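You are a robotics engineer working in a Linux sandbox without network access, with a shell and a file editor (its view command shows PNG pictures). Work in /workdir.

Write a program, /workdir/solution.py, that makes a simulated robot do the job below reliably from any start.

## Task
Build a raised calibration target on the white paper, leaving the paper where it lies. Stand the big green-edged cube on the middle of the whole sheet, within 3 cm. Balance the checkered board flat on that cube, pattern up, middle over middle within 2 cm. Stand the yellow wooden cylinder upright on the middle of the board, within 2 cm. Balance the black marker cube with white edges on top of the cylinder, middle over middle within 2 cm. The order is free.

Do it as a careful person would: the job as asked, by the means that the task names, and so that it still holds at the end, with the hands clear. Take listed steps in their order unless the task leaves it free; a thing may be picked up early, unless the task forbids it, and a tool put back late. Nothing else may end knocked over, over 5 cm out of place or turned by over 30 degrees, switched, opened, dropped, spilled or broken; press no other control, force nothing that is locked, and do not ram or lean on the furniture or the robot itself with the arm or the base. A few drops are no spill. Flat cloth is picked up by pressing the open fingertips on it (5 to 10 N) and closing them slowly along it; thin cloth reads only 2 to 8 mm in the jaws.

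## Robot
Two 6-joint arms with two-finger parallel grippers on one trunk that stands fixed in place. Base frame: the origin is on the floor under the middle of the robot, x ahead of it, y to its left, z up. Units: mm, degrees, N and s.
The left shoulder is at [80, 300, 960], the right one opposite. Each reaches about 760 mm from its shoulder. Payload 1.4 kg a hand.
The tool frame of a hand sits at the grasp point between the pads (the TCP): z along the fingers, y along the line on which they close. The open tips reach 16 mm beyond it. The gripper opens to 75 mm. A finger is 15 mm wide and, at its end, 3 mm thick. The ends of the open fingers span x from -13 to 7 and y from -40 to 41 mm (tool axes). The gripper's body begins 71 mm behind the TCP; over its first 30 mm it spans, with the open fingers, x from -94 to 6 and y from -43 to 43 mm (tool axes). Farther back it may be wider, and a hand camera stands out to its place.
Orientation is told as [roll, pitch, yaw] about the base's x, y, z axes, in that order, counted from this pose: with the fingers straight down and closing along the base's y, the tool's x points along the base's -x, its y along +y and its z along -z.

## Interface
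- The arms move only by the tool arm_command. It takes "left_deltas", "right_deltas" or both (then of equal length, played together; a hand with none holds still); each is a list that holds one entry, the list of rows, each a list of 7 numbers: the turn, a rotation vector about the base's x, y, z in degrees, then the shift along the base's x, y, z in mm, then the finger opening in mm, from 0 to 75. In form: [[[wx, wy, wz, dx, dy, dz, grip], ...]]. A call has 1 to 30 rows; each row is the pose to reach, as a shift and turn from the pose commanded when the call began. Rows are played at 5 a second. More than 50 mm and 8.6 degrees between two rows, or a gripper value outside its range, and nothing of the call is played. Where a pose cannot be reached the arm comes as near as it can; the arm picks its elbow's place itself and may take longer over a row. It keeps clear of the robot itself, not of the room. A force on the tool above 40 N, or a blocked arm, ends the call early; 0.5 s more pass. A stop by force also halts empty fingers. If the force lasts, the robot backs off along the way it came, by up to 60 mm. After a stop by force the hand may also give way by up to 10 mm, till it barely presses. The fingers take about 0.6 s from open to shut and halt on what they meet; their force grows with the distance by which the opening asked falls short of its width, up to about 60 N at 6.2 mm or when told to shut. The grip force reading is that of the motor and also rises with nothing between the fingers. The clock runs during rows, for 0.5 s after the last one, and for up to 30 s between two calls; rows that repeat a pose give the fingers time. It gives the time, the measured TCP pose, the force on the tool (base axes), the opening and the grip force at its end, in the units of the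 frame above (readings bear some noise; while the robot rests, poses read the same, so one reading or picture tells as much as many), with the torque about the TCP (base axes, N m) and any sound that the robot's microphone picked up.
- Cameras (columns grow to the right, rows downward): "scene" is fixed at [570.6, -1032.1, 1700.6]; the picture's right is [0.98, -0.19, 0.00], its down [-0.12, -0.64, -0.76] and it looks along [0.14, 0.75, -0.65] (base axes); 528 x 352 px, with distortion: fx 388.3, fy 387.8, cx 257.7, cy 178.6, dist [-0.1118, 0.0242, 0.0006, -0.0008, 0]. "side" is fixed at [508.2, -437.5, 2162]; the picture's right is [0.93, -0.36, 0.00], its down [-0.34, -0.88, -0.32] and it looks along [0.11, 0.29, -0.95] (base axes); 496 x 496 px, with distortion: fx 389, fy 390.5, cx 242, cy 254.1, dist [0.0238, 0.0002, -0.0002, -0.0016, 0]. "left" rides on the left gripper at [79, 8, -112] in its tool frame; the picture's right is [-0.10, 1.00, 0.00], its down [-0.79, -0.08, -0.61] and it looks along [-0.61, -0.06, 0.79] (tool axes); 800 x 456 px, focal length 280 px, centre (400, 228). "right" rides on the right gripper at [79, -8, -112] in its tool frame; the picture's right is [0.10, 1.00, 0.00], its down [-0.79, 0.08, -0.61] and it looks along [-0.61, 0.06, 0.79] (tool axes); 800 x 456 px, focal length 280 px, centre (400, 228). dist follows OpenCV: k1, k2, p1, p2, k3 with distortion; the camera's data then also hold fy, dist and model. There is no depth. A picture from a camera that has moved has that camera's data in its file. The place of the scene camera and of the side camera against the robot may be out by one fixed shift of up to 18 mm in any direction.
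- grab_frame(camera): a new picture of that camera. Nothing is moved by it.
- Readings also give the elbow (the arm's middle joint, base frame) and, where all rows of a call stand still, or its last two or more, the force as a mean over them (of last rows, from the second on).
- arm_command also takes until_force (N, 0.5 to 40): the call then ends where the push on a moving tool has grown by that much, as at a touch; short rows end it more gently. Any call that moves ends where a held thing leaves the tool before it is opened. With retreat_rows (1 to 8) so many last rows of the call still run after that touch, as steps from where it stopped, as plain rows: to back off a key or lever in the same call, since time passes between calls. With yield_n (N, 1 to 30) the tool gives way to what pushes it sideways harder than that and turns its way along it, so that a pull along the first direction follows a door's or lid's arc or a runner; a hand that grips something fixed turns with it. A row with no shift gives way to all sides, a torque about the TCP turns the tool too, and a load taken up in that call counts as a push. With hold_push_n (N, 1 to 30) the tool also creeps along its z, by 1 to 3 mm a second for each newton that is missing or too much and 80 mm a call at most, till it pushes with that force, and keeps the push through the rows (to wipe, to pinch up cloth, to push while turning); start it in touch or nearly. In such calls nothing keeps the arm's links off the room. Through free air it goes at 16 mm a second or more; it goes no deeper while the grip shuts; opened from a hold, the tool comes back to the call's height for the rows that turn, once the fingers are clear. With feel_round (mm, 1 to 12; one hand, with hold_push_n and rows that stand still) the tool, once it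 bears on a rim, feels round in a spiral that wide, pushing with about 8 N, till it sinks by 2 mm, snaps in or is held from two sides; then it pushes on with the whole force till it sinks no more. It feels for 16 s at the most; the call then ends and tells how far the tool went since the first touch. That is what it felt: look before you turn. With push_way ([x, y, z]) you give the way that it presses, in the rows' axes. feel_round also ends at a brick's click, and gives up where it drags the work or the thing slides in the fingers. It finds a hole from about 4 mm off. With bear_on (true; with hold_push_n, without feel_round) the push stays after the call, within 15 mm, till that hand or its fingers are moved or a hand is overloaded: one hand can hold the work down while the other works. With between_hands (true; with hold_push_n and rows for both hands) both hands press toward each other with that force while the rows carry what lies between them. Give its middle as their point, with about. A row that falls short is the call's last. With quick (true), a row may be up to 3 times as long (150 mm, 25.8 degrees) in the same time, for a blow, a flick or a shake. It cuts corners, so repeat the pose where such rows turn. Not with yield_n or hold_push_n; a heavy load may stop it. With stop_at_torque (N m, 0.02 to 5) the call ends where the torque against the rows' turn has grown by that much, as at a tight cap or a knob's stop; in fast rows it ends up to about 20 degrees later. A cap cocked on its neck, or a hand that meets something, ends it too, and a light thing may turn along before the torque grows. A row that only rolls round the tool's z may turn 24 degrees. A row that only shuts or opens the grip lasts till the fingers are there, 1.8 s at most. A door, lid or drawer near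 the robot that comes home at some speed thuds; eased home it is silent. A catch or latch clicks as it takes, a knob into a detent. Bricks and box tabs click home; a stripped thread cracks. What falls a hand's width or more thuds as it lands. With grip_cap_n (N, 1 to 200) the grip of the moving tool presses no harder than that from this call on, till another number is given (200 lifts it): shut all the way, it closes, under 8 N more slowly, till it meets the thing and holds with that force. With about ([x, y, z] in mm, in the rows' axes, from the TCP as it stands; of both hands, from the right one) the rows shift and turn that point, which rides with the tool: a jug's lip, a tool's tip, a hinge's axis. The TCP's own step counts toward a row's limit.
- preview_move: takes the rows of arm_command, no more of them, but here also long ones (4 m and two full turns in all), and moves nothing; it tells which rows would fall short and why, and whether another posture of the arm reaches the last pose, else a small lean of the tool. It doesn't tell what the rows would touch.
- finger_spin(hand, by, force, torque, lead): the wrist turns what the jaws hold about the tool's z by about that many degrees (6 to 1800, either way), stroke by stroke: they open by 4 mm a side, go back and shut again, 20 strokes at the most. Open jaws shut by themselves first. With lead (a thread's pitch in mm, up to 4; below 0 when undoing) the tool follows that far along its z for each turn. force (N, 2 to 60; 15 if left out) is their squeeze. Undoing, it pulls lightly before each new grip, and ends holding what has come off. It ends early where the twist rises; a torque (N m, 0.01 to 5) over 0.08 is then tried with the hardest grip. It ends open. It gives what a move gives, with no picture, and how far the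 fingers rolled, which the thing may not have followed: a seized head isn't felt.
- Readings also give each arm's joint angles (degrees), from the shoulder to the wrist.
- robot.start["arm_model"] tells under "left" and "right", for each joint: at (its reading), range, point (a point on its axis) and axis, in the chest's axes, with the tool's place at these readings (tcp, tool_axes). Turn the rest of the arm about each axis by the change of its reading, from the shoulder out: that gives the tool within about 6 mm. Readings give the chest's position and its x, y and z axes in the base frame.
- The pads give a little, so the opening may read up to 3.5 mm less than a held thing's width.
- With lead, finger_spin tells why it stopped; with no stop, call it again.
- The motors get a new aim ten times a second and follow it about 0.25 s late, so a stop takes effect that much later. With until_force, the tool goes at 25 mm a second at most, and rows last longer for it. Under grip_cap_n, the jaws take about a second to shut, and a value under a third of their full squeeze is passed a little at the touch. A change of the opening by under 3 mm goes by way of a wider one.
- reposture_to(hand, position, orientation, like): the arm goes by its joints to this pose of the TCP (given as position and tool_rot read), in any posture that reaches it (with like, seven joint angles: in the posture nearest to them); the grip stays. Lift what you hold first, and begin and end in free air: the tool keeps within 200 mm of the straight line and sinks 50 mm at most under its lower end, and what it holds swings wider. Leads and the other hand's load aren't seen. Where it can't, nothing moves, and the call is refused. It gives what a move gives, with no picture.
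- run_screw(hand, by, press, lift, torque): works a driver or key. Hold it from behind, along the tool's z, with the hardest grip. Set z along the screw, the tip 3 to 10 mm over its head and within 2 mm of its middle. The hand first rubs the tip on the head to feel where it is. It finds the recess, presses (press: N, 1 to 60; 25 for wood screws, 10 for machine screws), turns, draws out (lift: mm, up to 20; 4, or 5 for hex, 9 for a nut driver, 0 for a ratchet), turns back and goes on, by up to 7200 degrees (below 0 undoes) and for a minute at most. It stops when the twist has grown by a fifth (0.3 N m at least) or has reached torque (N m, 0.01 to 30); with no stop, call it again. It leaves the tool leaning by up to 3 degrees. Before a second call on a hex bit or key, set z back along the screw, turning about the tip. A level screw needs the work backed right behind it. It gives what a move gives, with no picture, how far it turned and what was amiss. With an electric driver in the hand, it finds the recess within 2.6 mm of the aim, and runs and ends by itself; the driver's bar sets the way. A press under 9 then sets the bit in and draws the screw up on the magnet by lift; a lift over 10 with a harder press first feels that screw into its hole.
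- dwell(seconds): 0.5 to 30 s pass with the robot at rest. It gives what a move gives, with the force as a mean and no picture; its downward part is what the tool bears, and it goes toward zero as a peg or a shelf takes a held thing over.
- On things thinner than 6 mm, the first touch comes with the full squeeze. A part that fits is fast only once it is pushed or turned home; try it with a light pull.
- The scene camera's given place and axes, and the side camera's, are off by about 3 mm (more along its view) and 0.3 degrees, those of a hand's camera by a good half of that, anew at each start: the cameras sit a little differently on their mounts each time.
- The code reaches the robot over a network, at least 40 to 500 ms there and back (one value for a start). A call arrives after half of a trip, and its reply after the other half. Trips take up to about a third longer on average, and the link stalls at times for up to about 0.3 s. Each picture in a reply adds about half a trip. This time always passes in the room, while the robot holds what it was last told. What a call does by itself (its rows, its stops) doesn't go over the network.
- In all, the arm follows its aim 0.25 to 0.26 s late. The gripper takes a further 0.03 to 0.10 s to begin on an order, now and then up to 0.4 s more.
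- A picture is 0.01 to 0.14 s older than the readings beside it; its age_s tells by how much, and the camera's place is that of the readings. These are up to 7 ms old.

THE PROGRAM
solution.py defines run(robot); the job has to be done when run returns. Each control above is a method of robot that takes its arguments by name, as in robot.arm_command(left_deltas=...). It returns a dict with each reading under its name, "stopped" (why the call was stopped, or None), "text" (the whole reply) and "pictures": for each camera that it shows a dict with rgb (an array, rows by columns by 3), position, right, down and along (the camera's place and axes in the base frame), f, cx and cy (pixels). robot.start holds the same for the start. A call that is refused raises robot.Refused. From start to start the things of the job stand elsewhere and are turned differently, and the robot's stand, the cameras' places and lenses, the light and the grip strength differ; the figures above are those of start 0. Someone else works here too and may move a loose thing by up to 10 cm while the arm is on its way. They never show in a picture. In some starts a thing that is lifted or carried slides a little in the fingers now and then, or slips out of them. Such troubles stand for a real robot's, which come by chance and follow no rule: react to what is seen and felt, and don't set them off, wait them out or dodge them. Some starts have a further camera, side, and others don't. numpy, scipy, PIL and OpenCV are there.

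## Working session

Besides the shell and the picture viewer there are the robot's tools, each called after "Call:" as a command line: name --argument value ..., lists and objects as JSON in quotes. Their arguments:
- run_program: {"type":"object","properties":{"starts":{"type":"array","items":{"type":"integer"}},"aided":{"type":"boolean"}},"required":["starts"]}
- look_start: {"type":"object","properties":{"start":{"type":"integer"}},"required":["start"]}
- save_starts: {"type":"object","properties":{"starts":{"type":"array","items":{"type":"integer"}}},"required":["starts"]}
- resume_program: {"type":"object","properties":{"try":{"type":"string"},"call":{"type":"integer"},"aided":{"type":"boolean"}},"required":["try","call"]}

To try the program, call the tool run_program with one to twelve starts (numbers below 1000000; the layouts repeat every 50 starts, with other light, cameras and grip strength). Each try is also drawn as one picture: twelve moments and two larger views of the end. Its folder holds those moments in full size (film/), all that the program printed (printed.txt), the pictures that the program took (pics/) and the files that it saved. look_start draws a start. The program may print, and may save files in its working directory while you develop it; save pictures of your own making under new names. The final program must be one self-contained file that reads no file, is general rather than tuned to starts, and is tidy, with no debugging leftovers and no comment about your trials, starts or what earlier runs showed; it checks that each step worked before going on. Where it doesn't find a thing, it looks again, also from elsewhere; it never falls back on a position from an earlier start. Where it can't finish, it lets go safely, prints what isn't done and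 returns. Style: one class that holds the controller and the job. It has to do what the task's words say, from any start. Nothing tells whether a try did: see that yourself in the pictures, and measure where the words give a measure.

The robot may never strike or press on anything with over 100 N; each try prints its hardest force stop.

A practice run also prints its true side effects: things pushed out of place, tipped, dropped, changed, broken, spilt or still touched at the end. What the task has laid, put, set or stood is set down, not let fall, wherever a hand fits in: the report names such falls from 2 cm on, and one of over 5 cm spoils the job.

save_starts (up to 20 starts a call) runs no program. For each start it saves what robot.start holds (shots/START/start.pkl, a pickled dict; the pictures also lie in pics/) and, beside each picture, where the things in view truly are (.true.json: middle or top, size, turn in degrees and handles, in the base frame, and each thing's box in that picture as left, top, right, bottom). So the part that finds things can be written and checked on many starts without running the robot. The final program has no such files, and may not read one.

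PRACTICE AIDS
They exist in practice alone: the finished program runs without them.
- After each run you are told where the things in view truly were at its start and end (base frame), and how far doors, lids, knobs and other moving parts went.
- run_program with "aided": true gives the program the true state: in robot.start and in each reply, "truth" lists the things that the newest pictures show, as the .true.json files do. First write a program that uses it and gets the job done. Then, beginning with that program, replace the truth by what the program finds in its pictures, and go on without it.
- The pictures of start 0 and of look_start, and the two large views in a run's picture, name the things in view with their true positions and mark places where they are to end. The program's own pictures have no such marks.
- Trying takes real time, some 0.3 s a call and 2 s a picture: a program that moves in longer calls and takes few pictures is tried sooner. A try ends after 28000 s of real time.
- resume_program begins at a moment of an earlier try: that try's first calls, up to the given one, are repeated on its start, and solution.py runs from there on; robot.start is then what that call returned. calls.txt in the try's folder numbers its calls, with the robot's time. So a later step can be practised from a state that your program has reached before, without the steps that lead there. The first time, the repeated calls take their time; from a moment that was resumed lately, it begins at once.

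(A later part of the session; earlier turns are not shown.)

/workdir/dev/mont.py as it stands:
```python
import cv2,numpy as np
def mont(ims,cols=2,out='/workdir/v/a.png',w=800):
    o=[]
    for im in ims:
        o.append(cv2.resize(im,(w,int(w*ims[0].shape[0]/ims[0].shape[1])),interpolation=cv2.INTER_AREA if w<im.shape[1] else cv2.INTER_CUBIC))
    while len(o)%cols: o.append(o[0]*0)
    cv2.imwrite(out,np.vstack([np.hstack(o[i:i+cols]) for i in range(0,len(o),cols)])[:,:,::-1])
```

```bash
cd /workdir/dev; cat p4*.py p5*.py
```

```text
    # ------------------------------------------------------------ room to move

    def spheres(self, hand, joints, opening):
        """Middles and radii of spheres that cover hand and forearm."""
        _, forearm, wrist, tool = self.links(hand, joints)
        finger = FINGER_SPHERES + [0, opening / 2, 0, 0]
        parts = [(tool, np.vstack([finger, finger * [1, -1, 1, 1], BODY_SPHERES, CAMERA_SPHERE[hand]])),
                 (wrist, WRIST_SPHERES), (forearm, FOREARM_SPHERES)]
        return (np.concatenate([carry_points(frame, part[:, :3]) for frame, part in parts], axis=-2),
                np.concatenate([part[:, 3] for _, part in parts]))

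    def world(self, hand, without=(), parked=False):
        """The obstacles for a hand: things by their names, and the other arm as a few big spheres."""
        other = OTHER[hand]
        own = self.held.get(hand, [None])[0]
        world = {name: pose for name, pose in self.scene().items() if name not in (*without, own, "paper")}
        elbow, forearm, _, tool = self.links(other, PARKED[other] if parked else self.joints(other))
        world["arm"] = np.vstack([carry_points(frame, points) for frame, points in (
            (tool, HAND_OUTLINE), (forearm, FOREARM_SPHERES[:, :3]),
            (elbow, np.outer([-90, -180, -270], [0, 0, 1])))])
        return world

    def room(self, points, world):
        """The distance from each point to the nearest obstacle."""
        outside = np.stack([self.edge - points[..., 0], points[..., 2] - BENCH_Z], axis=-1)
        room = np.minimum(np.linalg.norm(np.maximum(outside, 0), axis=-1) + np.minimum(outside.max(axis=-1), 0),
                          box_distance(points - PLATFORM_MIDDLE, PLATFORM_HALF))
        if not room.size:
            return room
        low, high = points.reshape(-1, 3).min(axis=0), points.reshape(-1, 3).max(axis=0)
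        for name, pose in world.items():
            for middle in pose if name == "arm" else [pose[:3, 3]]:
                if box_distance(middle - (low + high) / 2, (high - low) / 2) < 200:
                    room = np.minimum(room, np.linalg.norm(points - middle, axis=-1) - ARM_BERTH if name == "arm"
                                      else thing_distance(name, pose, points))
        return room

    def clearance(self, hand, joints, opening, world):
        points, radii = self.spheres(hand, joints, opening)
        return (self.room(points, world) - radii).min(axis=-1)

    def ease(self, hand, stations, opening, world):
        """How well the hand can pass through these tool poses (first axis): 0 is the limit, 1 ample."""
        joints = self.joints_for(hand, np.asarray(stations))
        ease = joint_margin(joints).min(axis=0) / 6
        some = ease > 0
        ease[some] = np.minimum(ease[some], self.clearance(hand, joints[:, some], opening, world).min(axis=0) / 12)
        return np.minimum(ease, 1) + 0.04 * np.clip(ease, 0, 4)

    def grip_ease(self, hand, name, tools, world):
        """The ease of taking or leaving a thing at these tool poses."""
        stations = tools, tools @ rise(-BACK_OFF), rise(LIFT) @ tools
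        return self.ease(hand, stations, APPROACH_WIDTH[name], world)

    # ------------------------------------------------------------ choosing grips

    def pick_options(self, hand, name, pose, grips, world):
        """For each grip, the ease of the best way to take the thing with it, and that tool pose."""
        if name == "board":
            tools = pose @ grips
            level = np.cross([0, 0, 1], tools[:, :3, 2])
            dips = np.array([0, 7, 14, 21])
            turns = Rotation.from_rotvec(np.multiply.outer(dips, level).reshape(-1, 3), degrees=True)
            tools = np.tile(tools, (len(dips), 1, 1, 1))
            tools[..., :3, :3] = turns.as_matrix().reshape(len(dips), -1, 3, 3) @ tools[..., :3, :3]
            extra = 0.008 * dips[:, None]
        else:
            tools, extra = alike_frames(name, pose)[:, None] @ grips, 0
        ease = self.grip_ease(hand, name, tools, world) - extra
        return ease.max(axis=0), tools[ease.argmax(axis=0), np.arange(len(grips))]

    def place_options(self, hand, name, targets, grips, world):
        """For each grip, the ease of the best of these target poses, and that pose."""
        room, points = np.full(len(targets), np.inf), carry_points(targets, skin(name))
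        for other, pose in world.items():
            if other != "arm":
                under = (other == SUPPORT[name]) & (targets[:, 2, 3] > top_of(other, pose) + 5)
                room = np.minimum(room, np.where(under, np.inf, thing_distance(other, pose, points).min(axis=1)))
        ease = self.grip_ease(hand, name, targets[:, None] @ grips, world)
        ease = np.where(room[:, None] < 14, np.minimum(ease, (room[:, None] - 4) / 12), ease)
        return ease.max(axis=0), targets[ease.argmax(axis=0)]

    def tower_targets(self, name):
        """The poses, in every turn, that a layer may have in the tower."""
        lower = ("paper",) + LAYERS[:LAYERS.index(name)]
        base = [each for each in lower if each == "paper" or self.offset(each) < np.inf][-1]
        place = self.things[base][:2, 3]
        if base == "paper":
            way = min((foot[:2, 3] - place for foot in FOOT.values()), key=np.linalg.norm)
            place = place + way * np.clip(np.linalg.norm(way) - 675, 0, 17) / np.linalg.norm(way)
        return standing(name, place, np.arange(0, 360, 8), BENCH_Z + sum(SIZE[each][2] for each in lower))

    def free_spots(self, name, keep_off=()):
        """Places on the bare bench where a cube or the cylinder can be left."""
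        spots = np.array(list(product(self.edge + np.array([50, 90, 140, 200]), range(-400, 330, 45), [BENCH_Z])))
        for other, pose in self.things.items():
            if other != name:
                level = np.column_stack([spots[:, :2], np.full(len(spots), pose[2, 3])])
                spots = spots[thing_distance(other, pose, level) > (40 if other == "paper" else 70)]
        for point in keep_off:
            spots = spots[np.linalg.norm(spots + [0, 0, 40] - point, axis=1) > 90]
        return spots

    def spare_places(self, name):
        """Poses in which a layer can be left beside the tower; the board must overhang the edge."""
        if name == "board":
            spots, turns = [(self.edge + FOOTHOLD, y, BENCH_Z) for y in range(-400, 401, 40)], range(0, 360, 90)
        else:
            spots, turns = self.free_spots(name), range(0, 360, 30)
        return np.concatenate([standing(name, spot, turns, BENCH_Z) for spot in spots])

    def plan_move(self, name, pose, targets, without=()):
        """The best hand and grip to bring a thing from a pose to one of the targets."""
        plans = [{"ease": -1.0, "merit": -9.0}]
        grips, costs = GRIPS[name]
        for hand in SIDE:
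            world = self.world(hand, (name, *without), parked=True)
            pick, tools = self.pick_options(hand, name, pose, grips, world)
            some = np.flatnonzero(pick > 0)
            if len(some):
                place, goals = self.place_options(hand, name, targets, grips[some], world)
                ease = np.minimum(pick[some], place)
                merit = ease + 0.1 * (pick[some] + place) - costs[some] + self.random.normal(0, self.unrest, len(some))
                best = merit.argmax()
                tool, grip = tools[some[best]], grips[some[best]]
                plans.append({"ease": ease[best], "merit": merit[best], "hand": hand, "name": name, "tool": tool,
                              "grip": grip, "targets": targets, "stations": [tool, goals[best] @ grip]})
        return max(plans, key=lambda plan: plan["merit"])

    def plan_relay(self, name, without=(), keep_off=()):
        """A move to the free spot and turn from which a thing can best go on to the tower."""
        pose, spots, grips = self.things[name], self.free_spots(name, keep_off), GRIPS[name][0]
        lying = tilt(likest(name, pose, np.eye(4))) > 45
        plans = [{"ease": -1.0, "merit": -9.0}]
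        for turns in RESTING_TURNS[name][:1 + lying] if len(spots) else []:
            frames = np.array([alike_frames(name, rise(-bottom_of(name, turn)) @ turn) for turn in turns])
            frames = shift(spots)[:, None, None] @ frames[:, ::2 if frames.shape[1] > 4 else 1]
            legs = np.full((2, len(spots), len(turns)), -1.0)
            for hand in SIDE:
                world = self.world(hand, (name, *without), parked=True)
                ends = (self.pick_options(hand, name, pose, grips, world)[0],
                        self.place_options(hand, name, self.tower_targets(name), grips, world)[0])
                for leg, end in zip(legs, ends):
                    some = np.flatnonzero(end > max(0.7 * end.max(), 0))
                    for index in some[::len(some) // 14 + 1]:
                        ease = self.grip_ease(hand, name, frames @ grips[index], world).max(axis=-1)
                        np.maximum(leg, np.minimum(ease, end[index]), out=leg)
            merit = legs.min(axis=0) + 0.1 * legs.sum(axis=0) + 0.0005 * np.minimum(spots[:, :1] - self.edge, 100)
            merit -= 0.0002 * np.linalg.norm(spots - pose[:3, 3], axis=1)[:, None]
            best = np.unravel_index(merit.argmax(), merit.shape)
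            plan = self.plan_move(name, pose, alike_frames(name, frames[best][0]), without)
            plans.append({**plan, "ease": min(plan["ease"], legs[1][best]), "merit": merit[best], "relay": True})
        return max(plans, key=lambda plan: plan["merit"])

    def plan_pull(self, without=()):
        """The best stroke to draw the board over the front edge, with the fingertips behind its far side."""
        pose = self.things["board"]
        sides = pose @ about("z", range(0, 360, 90)) @ shift([(75, 0, -9), (55, 0, -9)] * 2)
        start = sides[sides[:, 0, 0].argmax()]
        end = shift([self.edge + FOOTHOLD + np.linalg.norm((inverse(pose) @ start)[:2, 3]), pose[1, 3], BENCH_Z])
        goal = end @ inverse(start) @ pose
        onward = self.plan_move("board", goal, self.tower_targets("board"), without)
        sweep = carry_points(straight_line(pose, goal, 15), skin("board")[1::2])
        choices = np.array(list(product(range(10, 56, 3), (0, -15, 15))))
        plans = []
        for hand in SIDE:
            world = self.world(hand, ("board", *without), parked=True)
            strokes = np.array([[hook_pose(side, *choice, gap) for choice in choices]
                                for side, gap in ((start, HOOK_GAP), (end, 0))])
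            ease = self.ease(hand, np.vstack([rise(7) @ strokes, rise(HOOK_LIFT) @ strokes]), OPEN, world)
            ease = np.minimum(ease, min(onward["ease"] + 0.2, self.room(sweep, world).min() / 10))
            merit = ease - 0.004 * choices[:, 0] - 0.005 * np.abs(choices[:, 1])
            best = merit.argmax()
            plans.append({"ease": ease[best], "merit": merit[best], "hand": hand, "name": "board",
                          "stroke": strokes[:, best], "swept": sweep.reshape(-1, 3),
                          "stations": [*strokes[:, best], *onward.get("stations", [])]})
        return max(plans, key=lambda plan: plan["merit"])

    def plan_layer(self, name, without=()):
        """The next step that brings a layer nearer to its place."""
        pose = self.things[name]
        plan = self.plan_move(name, pose, self.tower_targets(name), without)
        if plan["ease"] > 0.7:
            return plan
        if name != "board":
            detour = self.plan_relay(name, without)
        elif pose[0, 3] > self.edge + FOOTHOLD + 3 and pose[2, 3] < BENCH_Z + 14:
            detour = self.plan_pull(without)
        else:
            return plan
        return detour if detour["ease"] > plan["ease"] + 0.1 else plan

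    def plan_step(self, name):
        """As plan_layer, but a layer that rests on this one or is in the way is moved aside first."""
        if self.burden(name):
            while self.burden(name):
                name = self.burden(name)
            return {**self.plan_move(name, self.things[name], self.spare_places(name)), "relay": True}
        plan = self.plan_layer(name)
        later = LAYERS[LAYERS.index(name) + 1:]
        blockers = [(other,) for other in later if other != "board"] + [("cylinder", "marker")] * (len(later) > 1)
        for without in blockers if plan["ease"] < 0.6 else []:
            freed = self.plan_layer(name, without)
            if freed["ease"] > max(plan["ease"] + 0.3, 0.3):
                keep_off = [*carry_points(np.array(freed["stations"]), HAND_OUTLINE).reshape(-1, 3),
                            *freed.get("swept", [])]
                clearing = self.plan_relay(without[0], keep_off=keep_off)
                if clearing["ease"] > 0.2:
                    return clearing
        return plan

    # ------------------------------------------------------------ choosing viewpoints and routes

    def viewpoint(self, hand, point):
        """Joint angles from which the hand's camera sees a point well, and what that view costs."""
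        outward = bearing(point - FOOT[hand][:3, 3])
        turn, pitch, reach = np.array(list(product(range(-60, 61, 15), range(0, 81, 8), (200, 250, 310, 390, 490)))).T
        tools = pointing(outward + turn, pitch)
        cameras = point - reach[:, None] * (tools[:, :3, :3] @ SIGHT)
        tools[:, :3, 3] = cameras - tools[:, :3, :3] @ self.mount[hand][:3, 3]
        joints, world = self.joints_for(hand, tools), self.world(hand)
        points, radii = self.spheres(hand, joints, OPEN)
        height = (points[..., 2] - radii).min(axis=1) - BENCH_Z
        room = (self.room(points, world) - radii).min(axis=1)
        rays = point + np.linspace(0.4, 1, 7)[:, None, None] * (cameras - point)
        cost = (reach / 250 + (pitch / 55) ** 2 + np.abs(turn) / 200
                + np.abs(joints - self.joints(hand)).max(axis=1) / 200
                + 2 * (self.room(rays, world).min(axis=0) < 25) + self.random.normal(0, 8 * self.unrest, len(turn)))
        cost[(joint_margin(joints) < 3) | (height < 100) | (room < 45)] = np.inf
        return joints[cost.argmin()], cost.min()

    def route(self, hand, goal):
        """A free joint path to the goal, or None: direct if that keeps clear, else higher or nearer the body."""
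        start, world = self.joints(hand), self.world(hand)
        ends = self.links(hand, np.array([start, goal]))[-1]
        inward = FOOT[hand][:3, 3] - ends[:, :3, 3]
        inward *= [1, 1, 0] / np.linalg.norm(inward[:, :2], axis=1)[:, None]
        detours = [within_limits(self.joints_for(hand, shift(inward * back + [0, 0, up]) @ ends))
                   for back in (0, 70, 160) for up in (25, 55, 100, 160, 230)]
        options = [[]] + detours + [[PARKED[hand]]] + [[a, PARKED[hand], b] for a, b in detours[2::5]]
        best, best_slack = None, -np.inf
        for stops in options:
            path = joint_path(start, *stops, goal)
            tools = self.links(hand, path)[-1]
            room = self.clearance(hand, path, self.width(hand), world)
            if hand in self.held:
                name, grip = self.held[hand]
                room = np.minimum(room, self.room(carry_points(tools @ inverse(grip), skin(name)), world).min(axis=1))
            gone = np.r_[0, np.linalg.norm(np.diff(tools[:, :3, 3], axis=0), axis=1).cumsum()]
            wanted = np.minimum(np.minimum(room[0] + 0.1 * gone, room[-1] + 0.1 * (gone[-1] - gone)), 28)
            slack = (room - wanted).min()
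            if slack > -3:
                return path
            if slack > best_slack and room.min() > min(5, room[0] - 1, room[-1] - 1):
                best, best_slack = path, slack
        return best

    # ------------------------------------------------------------ moving

    def play(self, hand, poses, openings):
        """Sends poses (as the arm reads them) and finger openings as one call. Gives what went wrong, if anything."""
        rows = [[*map(float, np.roll(step_between(self.command[hand], pose), 3)), float(opening)]
                for pose, opening in zip(poses, openings)]
        try:
            self.note(self.robot.arm_command(**{f"{hand}_deltas": [rows]}))
        except self.robot.Refused as refusal:
            return f"was refused a move ({refusal})"
        self.command[hand], self.opening[hand] = poses[-1], openings[-1]
        trouble = self.reading["stopped"] or ("fell short" if "out of reach" in self.reading["text"] else None)
        if trouble:
            # The robot now counts on from about where the hand is; a load has drawn it down since.
            joints, lag = self.joints(hand), joint_lag(self.joints(hand))
            self.sag[hand] *= hand in self.held and self.holds(hand, self.held[hand][0])
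            drop = self.sag[hand] - np.clip(self.sag[hand], -lag, lag)
            self.command[hand] = FOOT[hand] @ arm_frames(joints + drop)[-1]
            self.restate(hand, self.command[hand])
        return trouble

    def restate(self, hand, pose):
        """Commands a nearby pose outright, not as a step, so that robot and program agree on it again."""
        turn = Rotation.from_matrix((pose @ FINGERS_DOWN)[:3, :3]).as_euler("xyz", degrees=True)
        try:
            self.note(self.robot.reposture_to(hand=hand, position=pose[:3, 3].tolist(), orientation=turn.tolist(),
                                              like=list(self.reading[f"{hand}_joint angles"])))
        except self.robot.Refused:
            return
        self.command[hand] = self.measured[hand] if self.reading["stopped"] else pose

    def joint_aims(self, hand, path, bearing_load):
        """The commands that drive the arm along a joint path, and those that just keep it at each point.

        The first lead each joint by its lag and by its sag under the load; on a short way, a joint
        that is seen to trail farther keeps that lead. The second let friction bear a part of a
        heavy load, as the robot takes too wide a gap at the end of a call for a blocked arm.
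        """
        first = arm_joints(inverse(FOOT[hand]) @ self.command[hand])
        lead, lag = first - self.sag[hand] - path[0], joint_lag(path[-1])
        most = lag + (1.2 if np.abs(path - path[0]).max() < 20 else 0)
        low, high = np.clip(lead, -most, -lag), np.clip(lead, lag, most)
        sags = load_sag(path, *self.held[hand]) if bearing_load and hand in self.held else 0 * path
        driving = [first]
        for before, joints, sag in zip(path, path[1:], sags[1:]):
            lead = np.clip(lead + 8 * (joints - before), low, high)
            driving.append(joints + lead + sag)
        self.sag[hand] = sags[-1]
        heavy = (np.abs(sags) > lag) & (np.abs(sags).sum(axis=1, keepdims=True) > 3.5)
        keeping = np.where(heavy, path + sags - 0.9 * lag * np.sign(sags), driving)
        return np.clip([driving, keeping], JOINT_LOW + 0.3, JOINT_HIGH - 0.3)

    def follow(self, hand, path, speed, bearing_load=True):
        """Moves along a joint path, starting and ending gently, and lets the arm come to rest."""
        aims = self.joint_aims(hand, path, bearing_load)
        poses = arm_frames(aims[0])[-1]
        steps = np.array([step_between(a, b) for a, b in zip(poses, poses[1:])])
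        rows = np.max([np.linalg.norm(steps[:, :3], axis=1) / speed,
                       np.linalg.norm(steps[:, 3:], axis=1) / (2 + speed / 8),
                       np.abs(np.diff(aims[0], axis=0)).max(axis=1) / (2 + speed / 6)], axis=0)
        rows = np.r_[0, rows.cumsum()]
        count = int(rows[-1]) + 3
        pace = np.minimum(np.minimum(np.arange(count) + 1, count - np.arange(count)) / 3, 1)
        pace = np.r_[pace, 0, 0].cumsum()
        aims = np.apply_along_axis(lambda angles: np.interp(pace / pace[-1] * rows[-1], rows, angles), 1, aims)
        driving, keeping = FOOT[hand] @ arm_frames(aims)[-1]
        for part in np.array_split(range(len(driving)), len(driving) // 29 + 1):
            poses = [*driving[part], keeping[part[-1]]]
            trouble = self.play(hand, poses, [self.opening[hand]] * len(poses))
            if trouble and "blocked" in trouble and hand in self.held:
                # Sag under a load can pass for a block; the arm is free if it gets there after all.
                self.restate(hand, driving[part[-1]])
                trouble = trouble if distance(self.measured[hand], poses[-1]) > 45 else None
            if trouble:
                raise RuntimeError(f"the {hand} hand {trouble}")

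    def travel(self, hand, goal, may_clear=True):
        """Goes through free air; the other hand makes way if it has to."""
        path = self.route(hand, goal)
        if path is None and may_clear and OTHER[hand] not in self.held:
            self.travel(OTHER[hand], PARKED[OTHER[hand]], may_clear=False)
            path = self.route(hand, goal)
        if path is None:
            raise RuntimeError(f"no free way for the {hand} hand")
        self.follow(hand, path, CARRYING if hand in self.held else FAST)

    def glide(self, hand, tool, speed, bearing_load=True):
        """Moves the tool in a straight line."""
        path = self.joints_for(hand, straight_line(self.tool(hand), tool, 3))
        self.follow(hand, np.vstack([self.joints(hand), within_limits(path[1:])]), speed, bearing_load)

    def glide_exactly(self, hand, tool, speed, tolerance=2.5):
        """Glides and corrects until the tool is there."""
        for _ in range(4):
            self.glide(hand, tool, speed)
            miss = step_between(self.tool(hand), tool)
            if np.linalg.norm(miss[:3]) > 15:
                raise RuntimeError(f"the {hand} hand is held up")
            if np.linalg.norm(miss[:3]) < tolerance and np.linalg.norm(miss[3:]) < 1.5:
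                return

    def set_fingers(self, hand, *openings):
        """Takes the fingers through these openings; if the call is cut short, straight to the last."""
        for rows in (openings, openings[-1:] * 4):
            trouble = self.play(hand, [self.command[hand]] * len(rows), rows)
            if not trouble:
                return
        raise RuntimeError(f"the {hand} hand {trouble}")

    def withdraw(self, hand):
        """Opens an empty hand and takes it out from among the things, backward or upward."""
        if self.opening[hand] == 0:
            self.set_fingers(hand, *np.linspace(self.width(hand), 50, 5).clip(0, OPEN)[1:])
        world, tool = self.world(hand), self.tool(hand)
        if self.clearance(hand, self.joints(hand), self.width(hand), world) < 25:
            ends = [rise(up) @ tool @ rise(-back) for up, back in ((0, BACK_OFF), (BACK_OFF, 0), (30, 30))]
            ways = np.array([[nudged(tool, step_between(tool, end) * part) for end in ends]
                             for part in np.linspace(0.2, 1, 5)])
            ease = np.mean([self.ease(hand, [stations], self.width(hand), world) for stations in ways], axis=0)
            self.glide(hand, ends[ease.argmax()], SLOW)

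    def park(self, hand):
        if np.abs(self.joints(hand) - PARKED[hand]).max() > 4:
            self.travel(hand, PARKED[hand])
```

```bash
cd /workdir/dev; cat p6*.py; cat b2.py; cat load.py
```

```text
    # ------------------------------------------------------------ finding things

    def look_at(self, point, *wanted, hands=SIDE):
        """Looks at a point with the free hand that sees it best. Gives the names of the things seen."""
        views = {hand: self.viewpoint(hand, point) for hand in hands if hand not in self.held}
        hand = min(views, key=lambda hand: views[hand][1], default=None)
        if hand is None or views[hand][1] == np.inf:
            return set()
        self.travel(hand, views[hand][0])
        return self.look(hand, *wanted)

    def sweep(self, wanted, points):
        """Looks at one point after the other until the wanted things have been seen."""
        missing = set(wanted)
        for point in points:
            if missing:
                missing -= self.look_at(np.array([*point, BENCH_Z + 20][:3]), *missing)
        return missing

    def find(self, name):
        """Looks for a thing where it should be, then round about, then all over the bench."""
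        near = [self.things[name][:3, 3]] if name in self.things else []
        near += [place[:2] + step for place in near for step in ((0, 0), (-90, 0), (0, 110), (0, -110), (110, 0))]
        if self.sweep([name], near + SEARCH_POINTS):
            self.things.pop(name, None)
            raise RuntimeError(f"the {LABEL[name]} is not to be seen")

    def find_edge(self):
        """Measures the bench's front edge, beside the board."""
        nearest = min(pose[0, 3] for pose in self.things.values())
        for ahead, aside in product((0, 50, -50), (0, 120, -80)):
            x = self.edge + 20 if self.edge > NEAREST_EDGE else nearest - 20
            if "edge" in self.look_at(np.array([x - ahead, self.things["board"][1, 3] + aside, BENCH_Z]), "edge"):
                return
        raise RuntimeError("the bench's front edge is not to be seen")

    def survey(self):
        """Raises the hands, then calibrates both arms while they look the bench over."""
        for hand in SIDE:
            self.glide(hand, rise(110) @ self.tool(hand), FAST)
            self.follow(hand, joint_path(self.joints(hand), PARKED[hand]), FAST)
        for hand, side in SIDE.items():
            for x, y in SURVEY_POINTS:
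                self.look_at(np.array([x, y * side, BENCH_Z]), hands=[hand])
            self.park(hand)

    # ------------------------------------------------------------ handling things

    def holds(self, hand, name):
        return -7 < self.width(hand) - GRIP_WIDTH[name] < 6

    def has_moved(self, name, before, tolerance=8):
        step = step_between(before, likest(name, self.things[name], before))
        return max(np.linalg.norm(step[:3]), 1.3 * np.linalg.norm(step[3:])) > tolerance

    def stays(self, hand, name, before):
        """Looks at a thing again, with the other hand if need be; False if it is no longer at `before`."""
        if name not in self.look(hand, name):
            if name not in self.look_at(before[:3, 3], name, hands=[OTHER[hand]]):
                self.doubted.add(name)
                raise RuntimeError(f"the {LABEL[name]} is not where it was")
            self.park(OTHER[hand])
        return not self.has_moved(name, before)

    def following(self, name, before):
        """The motion that takes a thing from where it was thought to be to where it is."""
        return likest(name, self.things[name], before) @ inverse(before)

    def pull_board(self, plan):
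        """Draws the board over the front edge."""
        hand, (start, end), before = plan["hand"], plan["stroke"], self.things["board"]
        self.park(OTHER[hand])
        self.travel(hand, self.joints_for(hand, rise(HOOK_LIFT) @ start))
        if not self.stays(hand, "board", before):
            return
        start, before = self.following("board", before) @ start, self.things["board"]
        self.glide_exactly(hand, rise(18) @ start, SLOW, 4)
        self.glide_exactly(hand, start, CREEPING)
        if "board" not in self.look(hand, "board") or not self.has_moved("board", before, 12):
            hooked = inverse(start @ shift([HOOK_GAP, 0, 0])) @ before
            for tool in [shift([LAST_PULL, 0, 0]) @ end] * (distance(start, end) > 2 * LAST_PULL) + [end]:
                self.glide_exactly(hand, tool, SLOW, 3.5)
                expected = self.resting("board", tool @ hooked)
                self.assume("board", expected, [10, 10, 0.4, 0.25, 0.25, 6])
                if "board" not in self.look(hand, "board") or self.has_moved("board", expected, 20):
                    break
        self.doubted.add("board")
        unhooked = shift([6, 0, 2]) @ self.tool(hand)
        self.glide(hand, unhooked, SLOW)
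        self.glide(hand, rise(HOOK_LIFT) @ unhooked, SLOW)
        self.find_edge()

    def pick(self, plan):
        """Takes a thing and lifts it; False if it has been moved and the plan is out of date."""
        hand, name, tool = plan["hand"], plan["name"], plan["tool"]
        before = self.things[name]
        self.park(OTHER[hand])
        self.set_fingers(hand, APPROACH_WIDTH[name])
        above = rise(BACK_OFF if name == "board" else 0)
        self.travel(hand, within_limits(self.joints_for(hand, above @ tool @ rise(-BACK_OFF))))
        if not self.stays(hand, name, before):
            return False
        self.glide_exactly(hand, self.following(name, before) @ tool @ rise(-BACK_OFF + 10), SLOW, 4)
        self.glide_exactly(hand, self.following(name, before) @ tool, SLOW)
        if name in self.look(hand) and self.has_moved(name, before):
            self.glide(hand, self.tool(hand) @ rise(-BACK_OFF), SLOW)
            return False
        seat = inverse(self.tool(hand)) @ likest(name, self.things[name], tool @ inverse(plan["grip"]))
        hold = inverse(plan["grip"])
        hold[[0, 2], 3] = seat[[0, 2], 3]
        self.set_fingers(hand, *np.linspace(APPROACH_WIDTH[name], GRIP_WIDTH[name] - 8, 6)[1:], 0, 0)
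        self.held[hand] = name, inverse(hold)
        del self.things[name]
        sunk = max(BENCH_Z - bottom_of(name, self.scene()[name]), 0)
        self.glide(hand, rise(LIFT + sunk) @ self.tool(hand), SLOW)
        if not self.holds(hand, name):
            raise RuntimeError(f"the {LABEL[name]} is not in the fingers")
        return True

    def check_grip(self, hand, *wanted):
        """Sees how the thing sits in the fingers; the other hand looks for what this one cannot see."""
        name = self.held[hand][0]
        if not self.holds(hand, name):
            raise RuntimeError(f"the {LABEL[name]} has left the fingers")
        missing = {name, *wanted} - self.look(hand, *wanted)
        if missing:
            point = self.scene()[name][:3, 3] - [0, 0, 0 if name in missing else 40]
            missing -= self.look_at(point, *wanted, hands=[OTHER[hand]])
        return missing

    def aim(self, hand, targets):
        """The target on which the thing is easiest to set down as it is held, a little aslant if need be."""
        name, grip = self.held[hand]
        axis, leans = ("x", [0, -7, 7, -14, 14, -21, 21]) if name == "board" else ("y", [0, -4, 4])
        grips = grip @ about(axis, leans)
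        ease, poses = self.place_options(hand, name, targets, grips, self.world(hand, parked=True))
        best = np.argmax(np.minimum(ease, 0.3) - 0.015 * np.abs(leans) + (ease > 0))
        return poses[best] @ grips[best] @ inverse(grip) if ease[best] > 0 else None

    def place(self, hand, spare_places=None):
        """Sets the held thing down on the tower or on one of the spare places."""
        name, on_tower = self.held[hand][0], spare_places is None
        wanted, target = [SUPPORT[name]] * on_tower, None
        self.park(OTHER[hand])
        for turn in range(5):
            options = self.tower_targets(name) if on_tower else spare_places
            if turn:
                options = options[[np.argmin([np.linalg.norm(step_between(target, each)) for each in options])]]
            target = self.aim(hand, options)
            if target is None:
                raise RuntimeError(f"the {LABEL[name]} cannot be set down as it is held")
            miss = step_between(self.scene()[name], rise(HOVER) @ target)
            if turn > 1 and np.hypot(*miss[:2]) < 5 and np.linalg.norm(miss[3:]) < 3 or turn == 4:
                break
            if not turn:
                self.travel(hand, within_limits(self.joints_for(hand, rise(LIFT) @ target @ self.held[hand][1])))
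            elif np.hypot(*miss[:2]) < 30:
                self.glide_exactly(hand, rise(HOVER) @ target @ self.held[hand][1], SLOW, 4)
            else:
                raise RuntimeError(f"the place for the {LABEL[name]} has moved")
            missing = self.check_grip(hand, *([] if turn else wanted))
            if missing - {name} or (on_tower and self.next_layer() != name):
                self.doubted.update(wanted)
                raise RuntimeError(f"the {LABEL[SUPPORT[name]]} is not where it was")
        self.set_down(hand, target)
        self.placings[name] += on_tower

    def set_down(self, hand, target):
        """Lowers the held thing, lets what is under it take its weight, lets go and draws back."""
        name, grip = self.held[hand]
        self.glide(hand, rise(-1.5) @ target @ grip, CREEPING)
        self.glide(hand, self.tool(hand), CREEPING, bearing_load=False)
        if self.scene()[name][2, 3] > target[2, 3] + 5:
            self.glide(hand, target @ grip, CREEPING, bearing_load=False)
        pose = self.scene()[name]
        self.set_fingers(hand, *np.linspace(GRIP_WIDTH[name] - 2, APPROACH_WIDTH[name], 5), APPROACH_WIDTH[name])
        del self.held[hand]
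        self.assume(name, self.resting(name, pose), [4, 4, 0.4, 0.25, 0.25, 4])
        self.doubted.add(name)
        self.failed_placings = 0
        self.glide(hand, self.tool(hand) @ rise(-BACK_OFF), SLOW)
        self.look(hand)

    # ------------------------------------------------------------ the job

    def burden(self, name):
        """The layer that rests on a thing, if there is one."""
        lower = self.things[name]
        for other, pose in self.things.items():
            if other in LAYERS and other != name and abs(bottom_of(other, pose) - top_of(name, lower)) < 6 \
                    and thing_distance(name, lower, np.r_[pose[:2, 3], lower[2, 3]]) < 3:
                return other
        return None

    def offset(self, name):
        """How far a layer is from the middle of its support; infinite if it does not stand on it."""
        below = SUPPORT.get(name)
        if name not in self.things or below not in self.things:
            return np.inf
        pose, support = likest(name, self.things[name], np.eye(4)), self.things[below]
        offset = float(np.hypot(*(pose - support)[:2, 3]))
        stands = tilt(pose) < 8 and abs(bottom_of(name, pose) - top_of(below, support)) < 6 and offset < 60
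        return offset if stands and (below == "paper" or self.offset(below) < np.inf) else np.inf

    def next_layer(self):
        """The lowest layer that is not good enough; it is held to a tighter limit while it is bare."""
        in_hand = [name for name, _ in self.held.values()]
        for name, upper in zip(LAYERS, LAYERS[1:] + (None,)):
            lenient = upper in in_hand or self.offset(upper) < np.inf or self.placings[name] > 2
            if self.offset(name) > (ALLOWED_OFFSET if lenient else WANTED_OFFSET)[name]:
                return name
        return None

    def work(self):
        """Does one step; False when nothing is left to do."""
        in_hand = [name for name, _ in self.held.values()]
        for name in (*reversed(LAYERS), "paper"):
            if name not in in_hand and (name not in self.things or name in self.doubted and not self.burden(name)):
                self.find(name)
        self.doubted.clear()
        if self.edge == NEAREST_EDGE:
            self.find_edge()
        name = self.next_layer()
        for hand, (held, _) in self.held.items():
            spare_places = self.spare_places(held)
            due = held == name and self.aim(hand, self.tower_targets(held)) is not None
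            regrip = self.failed_placings > 2 and self.aim(hand, spare_places) is not None
            self.place(hand, None if due and not regrip else spare_places)
            return True
        if name is None:
            return False
        plan = self.plan_step(name)
        if plan["ease"] < 0.1:
            raise RuntimeError(f"no way to take the {LABEL[name]}")
        if "stroke" in plan:
            self.pull_board(plan)
        elif self.pick(plan):
            self.place(plan["hand"], plan["targets"] if plan.get("relay") else None)
        return True

    def recover(self):
        """After a setback: notes what has left the fingers, draws the hands back and doubts the tower."""
        self.unrest = min(self.unrest + 0.015, 0.1)
        for hand, (name, _) in list(self.held.items()):
            pose = self.scene()[name]
            if not self.holds(hand, name):
                del self.held[hand]
                self.assume(name, self.resting(name, pose), ANYWHERE_FLAT)
                self.doubted.add(name)
            else:
                self.failed_placings += 1
                if bottom_of(name, pose) < self.level_under(name, pose) + LIFT - 10:
                    self.glide(hand, rise(LIFT - 10) @ self.tool(hand), SLOW)
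        if not self.held:
            self.doubted |= {name for name in LAYERS if self.offset(name) < np.inf}
        for step, hand in product((self.withdraw, self.park), SIDE):
            if hand not in self.held:
                self.attempt(step, hand)

    def attempt(self, step, *arguments):
        """Runs a step; gives None and tells why if it meets a setback."""
        try:
            return step(*arguments) is not False
        except (RuntimeError, np.linalg.LinAlgError) as trouble:
            print(f"Setback: {trouble}.")
            return None

    def let_go(self, hand):
        """Leaves a held thing on a spare place or, failing that, on what is under it well behind the edge."""
        if hand in self.held:
            self.attempt(self.place, hand, self.spare_places(self.held[hand][0]))
        if hand in self.held:
            name, grip = self.held[hand]
            pose = self.scene()[name]
            pose[0, 3] = max(pose[0, 3], self.edge + 2 * FOOTHOLD)
            self.glide_exactly(hand, pose @ grip, SLOW, 8)
            self.set_down(hand, rise(self.level_under(name, pose) - bottom_of(name, pose)) @ pose)

    def build(self):
        """Works until a last look shows the tower finished, or until nothing helps any more."""
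        self.attempt(self.survey)
        checked, setbacks = False, 0
        for _ in range(45):
            busy = self.attempt(self.work)
            if busy is None:
                setbacks += 1
                self.attempt(self.recover)
            if setbacks > 14 or (busy is False and checked):
                break
            checked = busy is False
            if checked:
                self.doubted.update(LAYERS)
        for step, hand in product((self.let_go, self.withdraw, self.park), SIDE):
            self.attempt(step, hand)
        self.report()

    def report(self):
        for name in LAYERS:
            offset, below = self.offset(name), LABEL[SUPPORT[name]]
            if offset == np.inf:
                print(f"Not done: the {LABEL[name]} is not stacked on the {below}.")
            else:
                verdict = "Done" if offset <= ALLOWED_OFFSET[name] else "Not done"
                print(f"{verdict}: the {LABEL[name]} is {offset:.0f} mm from the middle of the {below}.")


def run(robot):
    TowerBuilder(robot).build()
exec(open('load.py').read())
import re
from multiprocessing import Pool
def one(r):
    out=[]; log=open(f'/workdir/runs/{r}/log.txt').read(); last={}
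    for f in sorted(glob.glob(f'/workdir/runs/{r}/look*.pkl')):
        k=int(f[-6:-4]); line=re.search(r'look%d [lr] (.*)'%k,log)[1]
        b,d=restore(f); T=d['truth']
        for n,t in T.items():
            if n in last and n not in [h[0] for h in b.held.values()] and np.linalg.norm(np.array(t['centre'])-last[n])>12 and t['centre'][2]<900 and last[n][2]<900: out.append(('MOVED',r,k,n,np.round(t['centre']-last[n])))
            last[n]=np.array(t['centre'])
        for h in b.held.values(): last.pop(h[0],None)
        un=[n for n in b.things if n[:3] not in line and n!='paper']
        if not un: continue
        v=viewof(b,d)
        for n in un:
            p=b.things[n]; ps=part_in_sight(v,n,p)
            if ps<0.6: continue
            sp=b.expected_spread(v,n,p,[3,3,1,1,1,3]); fits=[fit_pose(v,n,p,sp,px) for px in (4,9)]
            j=judge_pose(v,n,p); err=np.linalg.norm(p[:3,3]-T[n]['centre']) if n in T else -1
            out.append(('UNSEEN',r,k,n,'dist %d'%distance(p,v['pose']),'part %.2f'%ps,'share %.2f'%j['share'],'len %d'%j['length'],'fit %.2f'%max([f['share'] for f in fits if f]+[0]),'err %d'%err))
    return out
with Pool(2) as P:
    for o in P.map(one,sorted(os.path.basename(r) for a in sys.argv[1:] for r in glob.glob(f'/workdir/runs/{a}'))):
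        for l in o: print(*l)
import pickle,sys,glob,json,time,os
D=os.path.dirname(os.path.abspath(__file__)) if '__file__' in globals() else '/workdir/dev'
exec(compile(''.join(open(f).read() for f in sorted(glob.glob('/workdir/dev/p[0-9]_*.py'))),'/workdir/v/all.py','exec'))
open('/workdir/v/all.py','w').write(''.join(open(f).read() for f in sorted(glob.glob('/workdir/dev/p[0-9]_*.py'))))
np.set_printoptions(precision=1,suppress=True,linewidth=170)
from mont import mont
def true_things(T):
    o={}
    for t in T:
        n={'calibration board':'board','marker cube':'marker','wooden cylinder':'cylinder','paper sheet':'paper','test cube':'green'}.get(t['name'])
        if n=='green' and t['size'][0]<50: n='blue' if t['size'][0]>35 else None
        if n=='paper':
            c=np.array(t['own_corners']); d=c[1]-c[0]+c[2]-c[3]; o[n]=shift(np.r_[t['centre'][:2],860.25])@about('z',bearing(d))
        elif n: o[n]=shift(t['centre'])@about('z',t.get('yaw',0))
    return o
def layout(n):
    T=[]
    for f in glob.glob(f'/workdir/shots/{n}/pics/*.true.json'):
        j=json.load(open(f)); T+=j if isinstance(j,list) else j.get('things',j.get('truth'))
    return true_things(T)
def draw(rgb,view,things):
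    im=cv2.resize(rgb,None,fx=2,fy=2,interpolation=cv2.INTER_CUBIC)
    for n,p in things.items():
        for k,(ch,e) in enumerate(edge_sets(view,n,p)):
            if len(e):
                for u in project(view,e[:,:3])[0]: cv2.circle(im,(int(u[0]*2+1),int(u[1]*2+1)),1,(255,0,0) if k==0 else (0,0,255),-1)
    return im
class R: pass
def restore(f,k=None):
    if k is not None: f=f'/workdir/runs/{f}/look{k:02d}.pkl'
    d=pickle.load(open(f,'rb')); b=TowerBuilder.__new__(TowerBuilder); b.__dict__.update(d['state']); r=R(); r.grab_frame=lambda camera:{'pictures':{camera:d['pic']}}; b.robot=r; b.note(b.reading) if 'measured' not in d['state'] else 0
    return b,d
def viewof(b,d):
    h=d['hand']; v=b.take_view(h); v['pose']=b.camera(h,b.joints(h),b.errors[h]); v['things']=b.scene(); return v
def crop(v,rgb,n,p,size=520,reach=4,label=''):
    u=project(v,carry_points(p,corners(n)))[0]; c=(u.min(0)+u.max(0))/2; h=np.ptp(u,axis=0).max()/2+14; z=size/2/h
    M=np.array([[z,0,size/2-z*c[0]],[0,z,size/2-z*c[1]]]); im=cv2.warpAffine(rgb,M,(size,size),flags=cv2.INTER_CUBIC)
    for ch,e in edge_sets(v,n,p):
        if len(e):
            f=match_edges(v,ch,e,reach)[0]; px=project(v,e[:,:3])[0]
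            for q,o,nn in zip(px,f,e[:,3:5]):
                a=tuple((M@[*q,1]).round().astype(int).tolist()); cv2.circle(im,a,1,(0,0,255) if np.isfinite(o) else (255,0,0),-1)
                if np.isfinite(o): cv2.circle(im,tuple((M@[*(q+nn*o),1]).round().astype(int).tolist()),1,(0,255,0),-1)
    j=judge_pose(v,n,p); cv2.putText(im,'%s s%.2f m%.2f'%(label,j['share'],j['merit']),(4,size-8),0,.6,(255,0,255),2)
    return im
```

```bash
cd /workdir; sed -n 50,150p v/b2.txt
```

```text
MOVED 014_start21 9 blue [178. 915.   0.]
UNSEEN 014_start21 10 cylinder dist 552 part 0.69 share 0.89 len 91 fit 1.00 err 5
MOVED 014_start21 11 blue [-178. -915.    0.]
MOVED 014_start21 14 board [-17. -71.   0.]
MOVED 014_start21 17 board [-37.   1.   0.]
UNSEEN 014_start21 24 board dist 214 part 0.80 share 0.00 len 0 fit 0.00 err 5
MOVED 014_start22 14 board [81. 28.  0.]
MOVED 014_start22 16 board [-116.    0.    0.]
UNSEEN 014_start22 18 board dist 187 part 0.91 share 0.00 len 0 fit 0.00 err 13
UNSEEN 014_start22 23 board dist 242 part 0.91 share 0.00 len 0 fit 0.00 err 10
UNSEEN 014_start22 25 board dist 349 part 0.79 share 0.61 len 502 fit 0.61 err 11
UNSEEN 014_start22 27 board dist 399 part 0.91 share 0.00 len 0 fit 0.00 err 11
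UNSEEN 014_start22 28 board dist 400 part 0.83 share 0.00 len 0 fit 0.00 err 11
UNSEEN 014_start22 30 board dist 401 part 0.97 share 0.00 len 0 fit 0.00 err 11
UNSEEN 014_start22 31 board dist 362 part 0.69 share 0.00 len 0 fit 0.00 err 11
MOVED 014_start26 2 blue [-184. -915.    0.]
MOVED 014_start26 10 blue [184. 915.   0.]
MOVED 014_start26 11 blue [-184. -915.    0.]
UNSEEN 014_start26 13 blue dist 538 part 0.89 share 0.55 len 85 fit 0.89 err 8
MOVED 014_start26 15 board [-38.   1.   0.]
UNSEEN 014_start26 22 board dist 247 part 0.93 share 0.00 len 0 fit 0.00 err 7
UNSEEN 014_start29 9 blue dist 737 part 0.67 share 0.00 len 95 fit 0.95 err 7
MOVED 014_start29 15 board [-162.   -3.    0.]
UNSEEN 014_start29 18 blue dist 572 part 1.00 share 0.49 len 101 fit 0.78 err 9
UNSEEN 014_start29 18 green dist 544 part 0.61 share 0.00 len 67 fit 1.00 err 8
UNSEEN 014_start29 20 board dist 175 part 0.80 share 0.00 len 72 fit 0.00 err 10
UNSEEN 014_start29 25 board dist 232 part 0.80 share 0.00 len 0 fit 0.00 err 8
MOVED 014_start29 27 cylinder [-42. -62.   0.]
UNSEEN 014_start29 27 cylinder dist 195 part 1.00 share 0.00 len 341 fit 0.00 err 79
UNSEEN 014_start29 27 board dist 393 part 0.91 share 0.00 len 0 fit 0.00 err 8
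UNSEEN 014_start29 28 blue dist 497 part 0.70 share 0.00 len 73 fit 0.00 err 9
UNSEEN 014_start29 35 blue dist 640 part 1.00 share 0.38 len 112 fit 0.42 err 9
MOVED 019_start10 2 blue [-163. -915.    0.]
MOVED 019_start10 10 blue [163. 915.   0.]
MOVED 019_start10 11 blue [-163. -915.    0.]
MOVED 019_start10 14 board [54. 19.  0.]
MOVED 019_start10 17 board [-169.    0.    0.]
UNSEEN 019_start10 17 cylinder dist 437 part 0.75 share 0.89 len 91 fit 1.00 err 12
MOVED 019_start10 18 board [-33.   0.   0.]
UNSEEN 019_start10 18 cylinder dist 472 part 0.75 share 0.59 len 91 fit 1.00 err 13
UNSEEN 019_start10 30 board dist 220 part 0.80 share 0.00 len 0 fit 0.00 err 19
UNSEEN 019_start11 2 blue dist 656 part 0.70 share 0.00 len 64 fit 1.00 err -1
MOVED 019_start11 9 blue [136. 938.   0.]
UNSEEN 019_start11 9 cylinder dist 538 part 0.81 share 0.96 len 85 fit 0.91 err 8
MOVED 019_start11 11 blue [-136. -938.    0.]
UNSEEN 019_start11 11 board dist 392 part 0.89 share 0.23 len 558 fit 0.59 err 8
UNSEEN 019_start11 12 blue dist 499 part 0.78 share 0.49 len 83 fit 0.95 err 6
UNSEEN 019_start11 12 board dist 388 part 0.87 share 0.15 len 503 fit 0.58 err 7
MOVED 019_start11 16 board [-174.   -2.    0.]
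MOVED 019_start11 17 board [-31.   0.   0.]
MOVED 019_start11 21 board [-12.   1.   0.]
UNSEEN 019_start11 24 board dist 187 part 0.93 share 0.00 len 0 fit 0.00 err 8
UNSEEN 019_start11 29 board dist 248 part 0.94 share 0.00 len 0 fit 0.00 err 9
UNSEEN 019_start11 31 board dist 347 part 0.79 share 0.00 len 0 fit 0.00 err 10
UNSEEN 019_start11 36 blue dist 724 part 1.00 share 0.70 len 89 fit 1.00 err -1
UNSEEN 019_start11 36 cylinder dist 419 part 0.75 share 0.74 len 98 fit 1.00 err 8
UNSEEN 019_start11 37 blue dist 675 part 1.00 share 0.40 len 96 fit 0.50 err -1
UNSEEN 019_start12 2 blue dist 611 part 0.70 share 0.77 len 72 fit 0.82 err 8
UNSEEN 019_start12 4 cylinder dist 368 part 0.72 share 0.00 len 110 fit 0.63 err 2
UNSEEN 019_start12 8 blue dist 404 part 0.78 share 1.00 len 90 fit 1.00 err 4
UNSEEN 019_start12 9 board dist 765 part 1.00 share 0.00 len 0 fit 0.00 err 5
UNSEEN 019_start12 10 board dist 729 part 1.00 share 0.00 len 0 fit 0.00 err 5
MOVED 019_start12 16 board [-41.  -1.   0.]
UNSEEN 019_start12 24 marker dist 290 part 0.67 share 0.48 len 89 fit 1.00 err 6
UNSEEN 019_start12 24 board dist 258 part 0.94 share 0.00 len 0 fit 0.00 err 8
UNSEEN 019_start12 32 marker dist 138 part 1.00 share 0.32 len 380 fit 0.37 err 6
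UNSEEN 019_start12 32 blue dist 497 part 1.00 share 0.00 len 165 fit 0.00 err 6
UNSEEN 019_start14 2 cylinder dist 453 part 0.69 share 0.66 len 92 fit 0.95 err 11
MOVED 019_start14 9 blue [174. 915.   0.]
MOVED 019_start14 10 blue [-174. -915.    0.]
UNSEEN 019_start14 13 board dist 419 part 0.66 share 0.04 len 456 fit 0.66 err 7
MOVED 019_start14 16 board [-101.   -1.    0.]
MOVED 019_start14 17 board [-34.   0.   0.]
UNSEEN 019_start14 29 board dist 254 part 0.97 share 0.00 len 0 fit 0.00 err 13
UNSEEN 019_start14 36 blue dist 555 part 1.00 share 0.00 len 159 fit 0.00 err 11
UNSEEN 019_start14 36 green dist 418 part 0.61 share 0.00 len 163 fit 0.00 err 12
UNSEEN 019_start14 37 marker dist 137 part 1.00 share 0.33 len 605 fit 0.61 err 12
UNSEEN 019_start14 37 blue dist 510 part 1.00 share 0.00 len 187 fit 0.00 err 11
UNSEEN 019_start14 37 green dist 359 part 0.89 share 0.00 len 301 fit 0.00 err 12
UNSEEN 019_start15 4 cylinder dist 369 part 0.72 share 0.00 len 110 fit 1.00 err 6
MOVED 019_start15 9 blue [171. 915.   0.]
MOVED 019_start15 10 blue [-171. -915.    0.]
UNSEEN 019_start15 13 board dist 474 part 0.60 share 0.12 len 106 fit 0.59 err 3
MOVED 019_start15 14 board [54. 77.  0.]
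MOVED 019_start15 17 board [-110.   -1.    0.]
MOVED 019_start15 18 board [-34.   0.   0.]
UNSEEN 019_start15 25 board dist 176 part 0.80 share 0.00 len 0 fit 0.00 err 7
UNSEEN 019_start15 30 board dist 233 part 0.80 share 0.00 len 0 fit 0.00 err 8
UNSEEN 019_start15 32 board dist 396 part 0.99 share 0.00 len 0 fit 0.00 err 8
UNSEEN 019_start15 33 board dist 353 part 0.79 share 0.00 len 0 fit 0.00 err 8
UNSEEN 019_start23 8 blue dist 412 part 0.78 share 0.78 len 83 fit 1.00 err 4
MOVED 019_start23 9 blue [199. 915.   0.]
UNSEEN 019_start23 9 board dist 749 part 0.81 share 0.00 len 0 fit 0.00 err 2
MOVED 019_start23 11 blue [-199. -915.    0.]
UNSEEN 019_start23 11 board dist 469 part 0.74 share 0.24 len 32 fit 0.00 err 2
UNSEEN 019_start23 12 board dist 465 part 0.77 share 0.00 len 0 fit 0.00 err 2
UNSEEN 019_start23 13 board dist 497 part 1.00 share 0.27 len 4 fit 0.34 err 2
UNSEEN 019_start23 13 blue dist 530 part 0.78 share 0.61 len 63 fit 0.89 err 4
MOVED 019_start23 16 board [-56.   0.   0.]
UNSEEN 019_start23 17 blue dist 418 part 0.70 share 0.85 len 82 fit 1.00 err 5
UNSEEN 019_start23 19 board dist 183 part 0.91 share 0.00 len 0 fit 0.00 err 1
```

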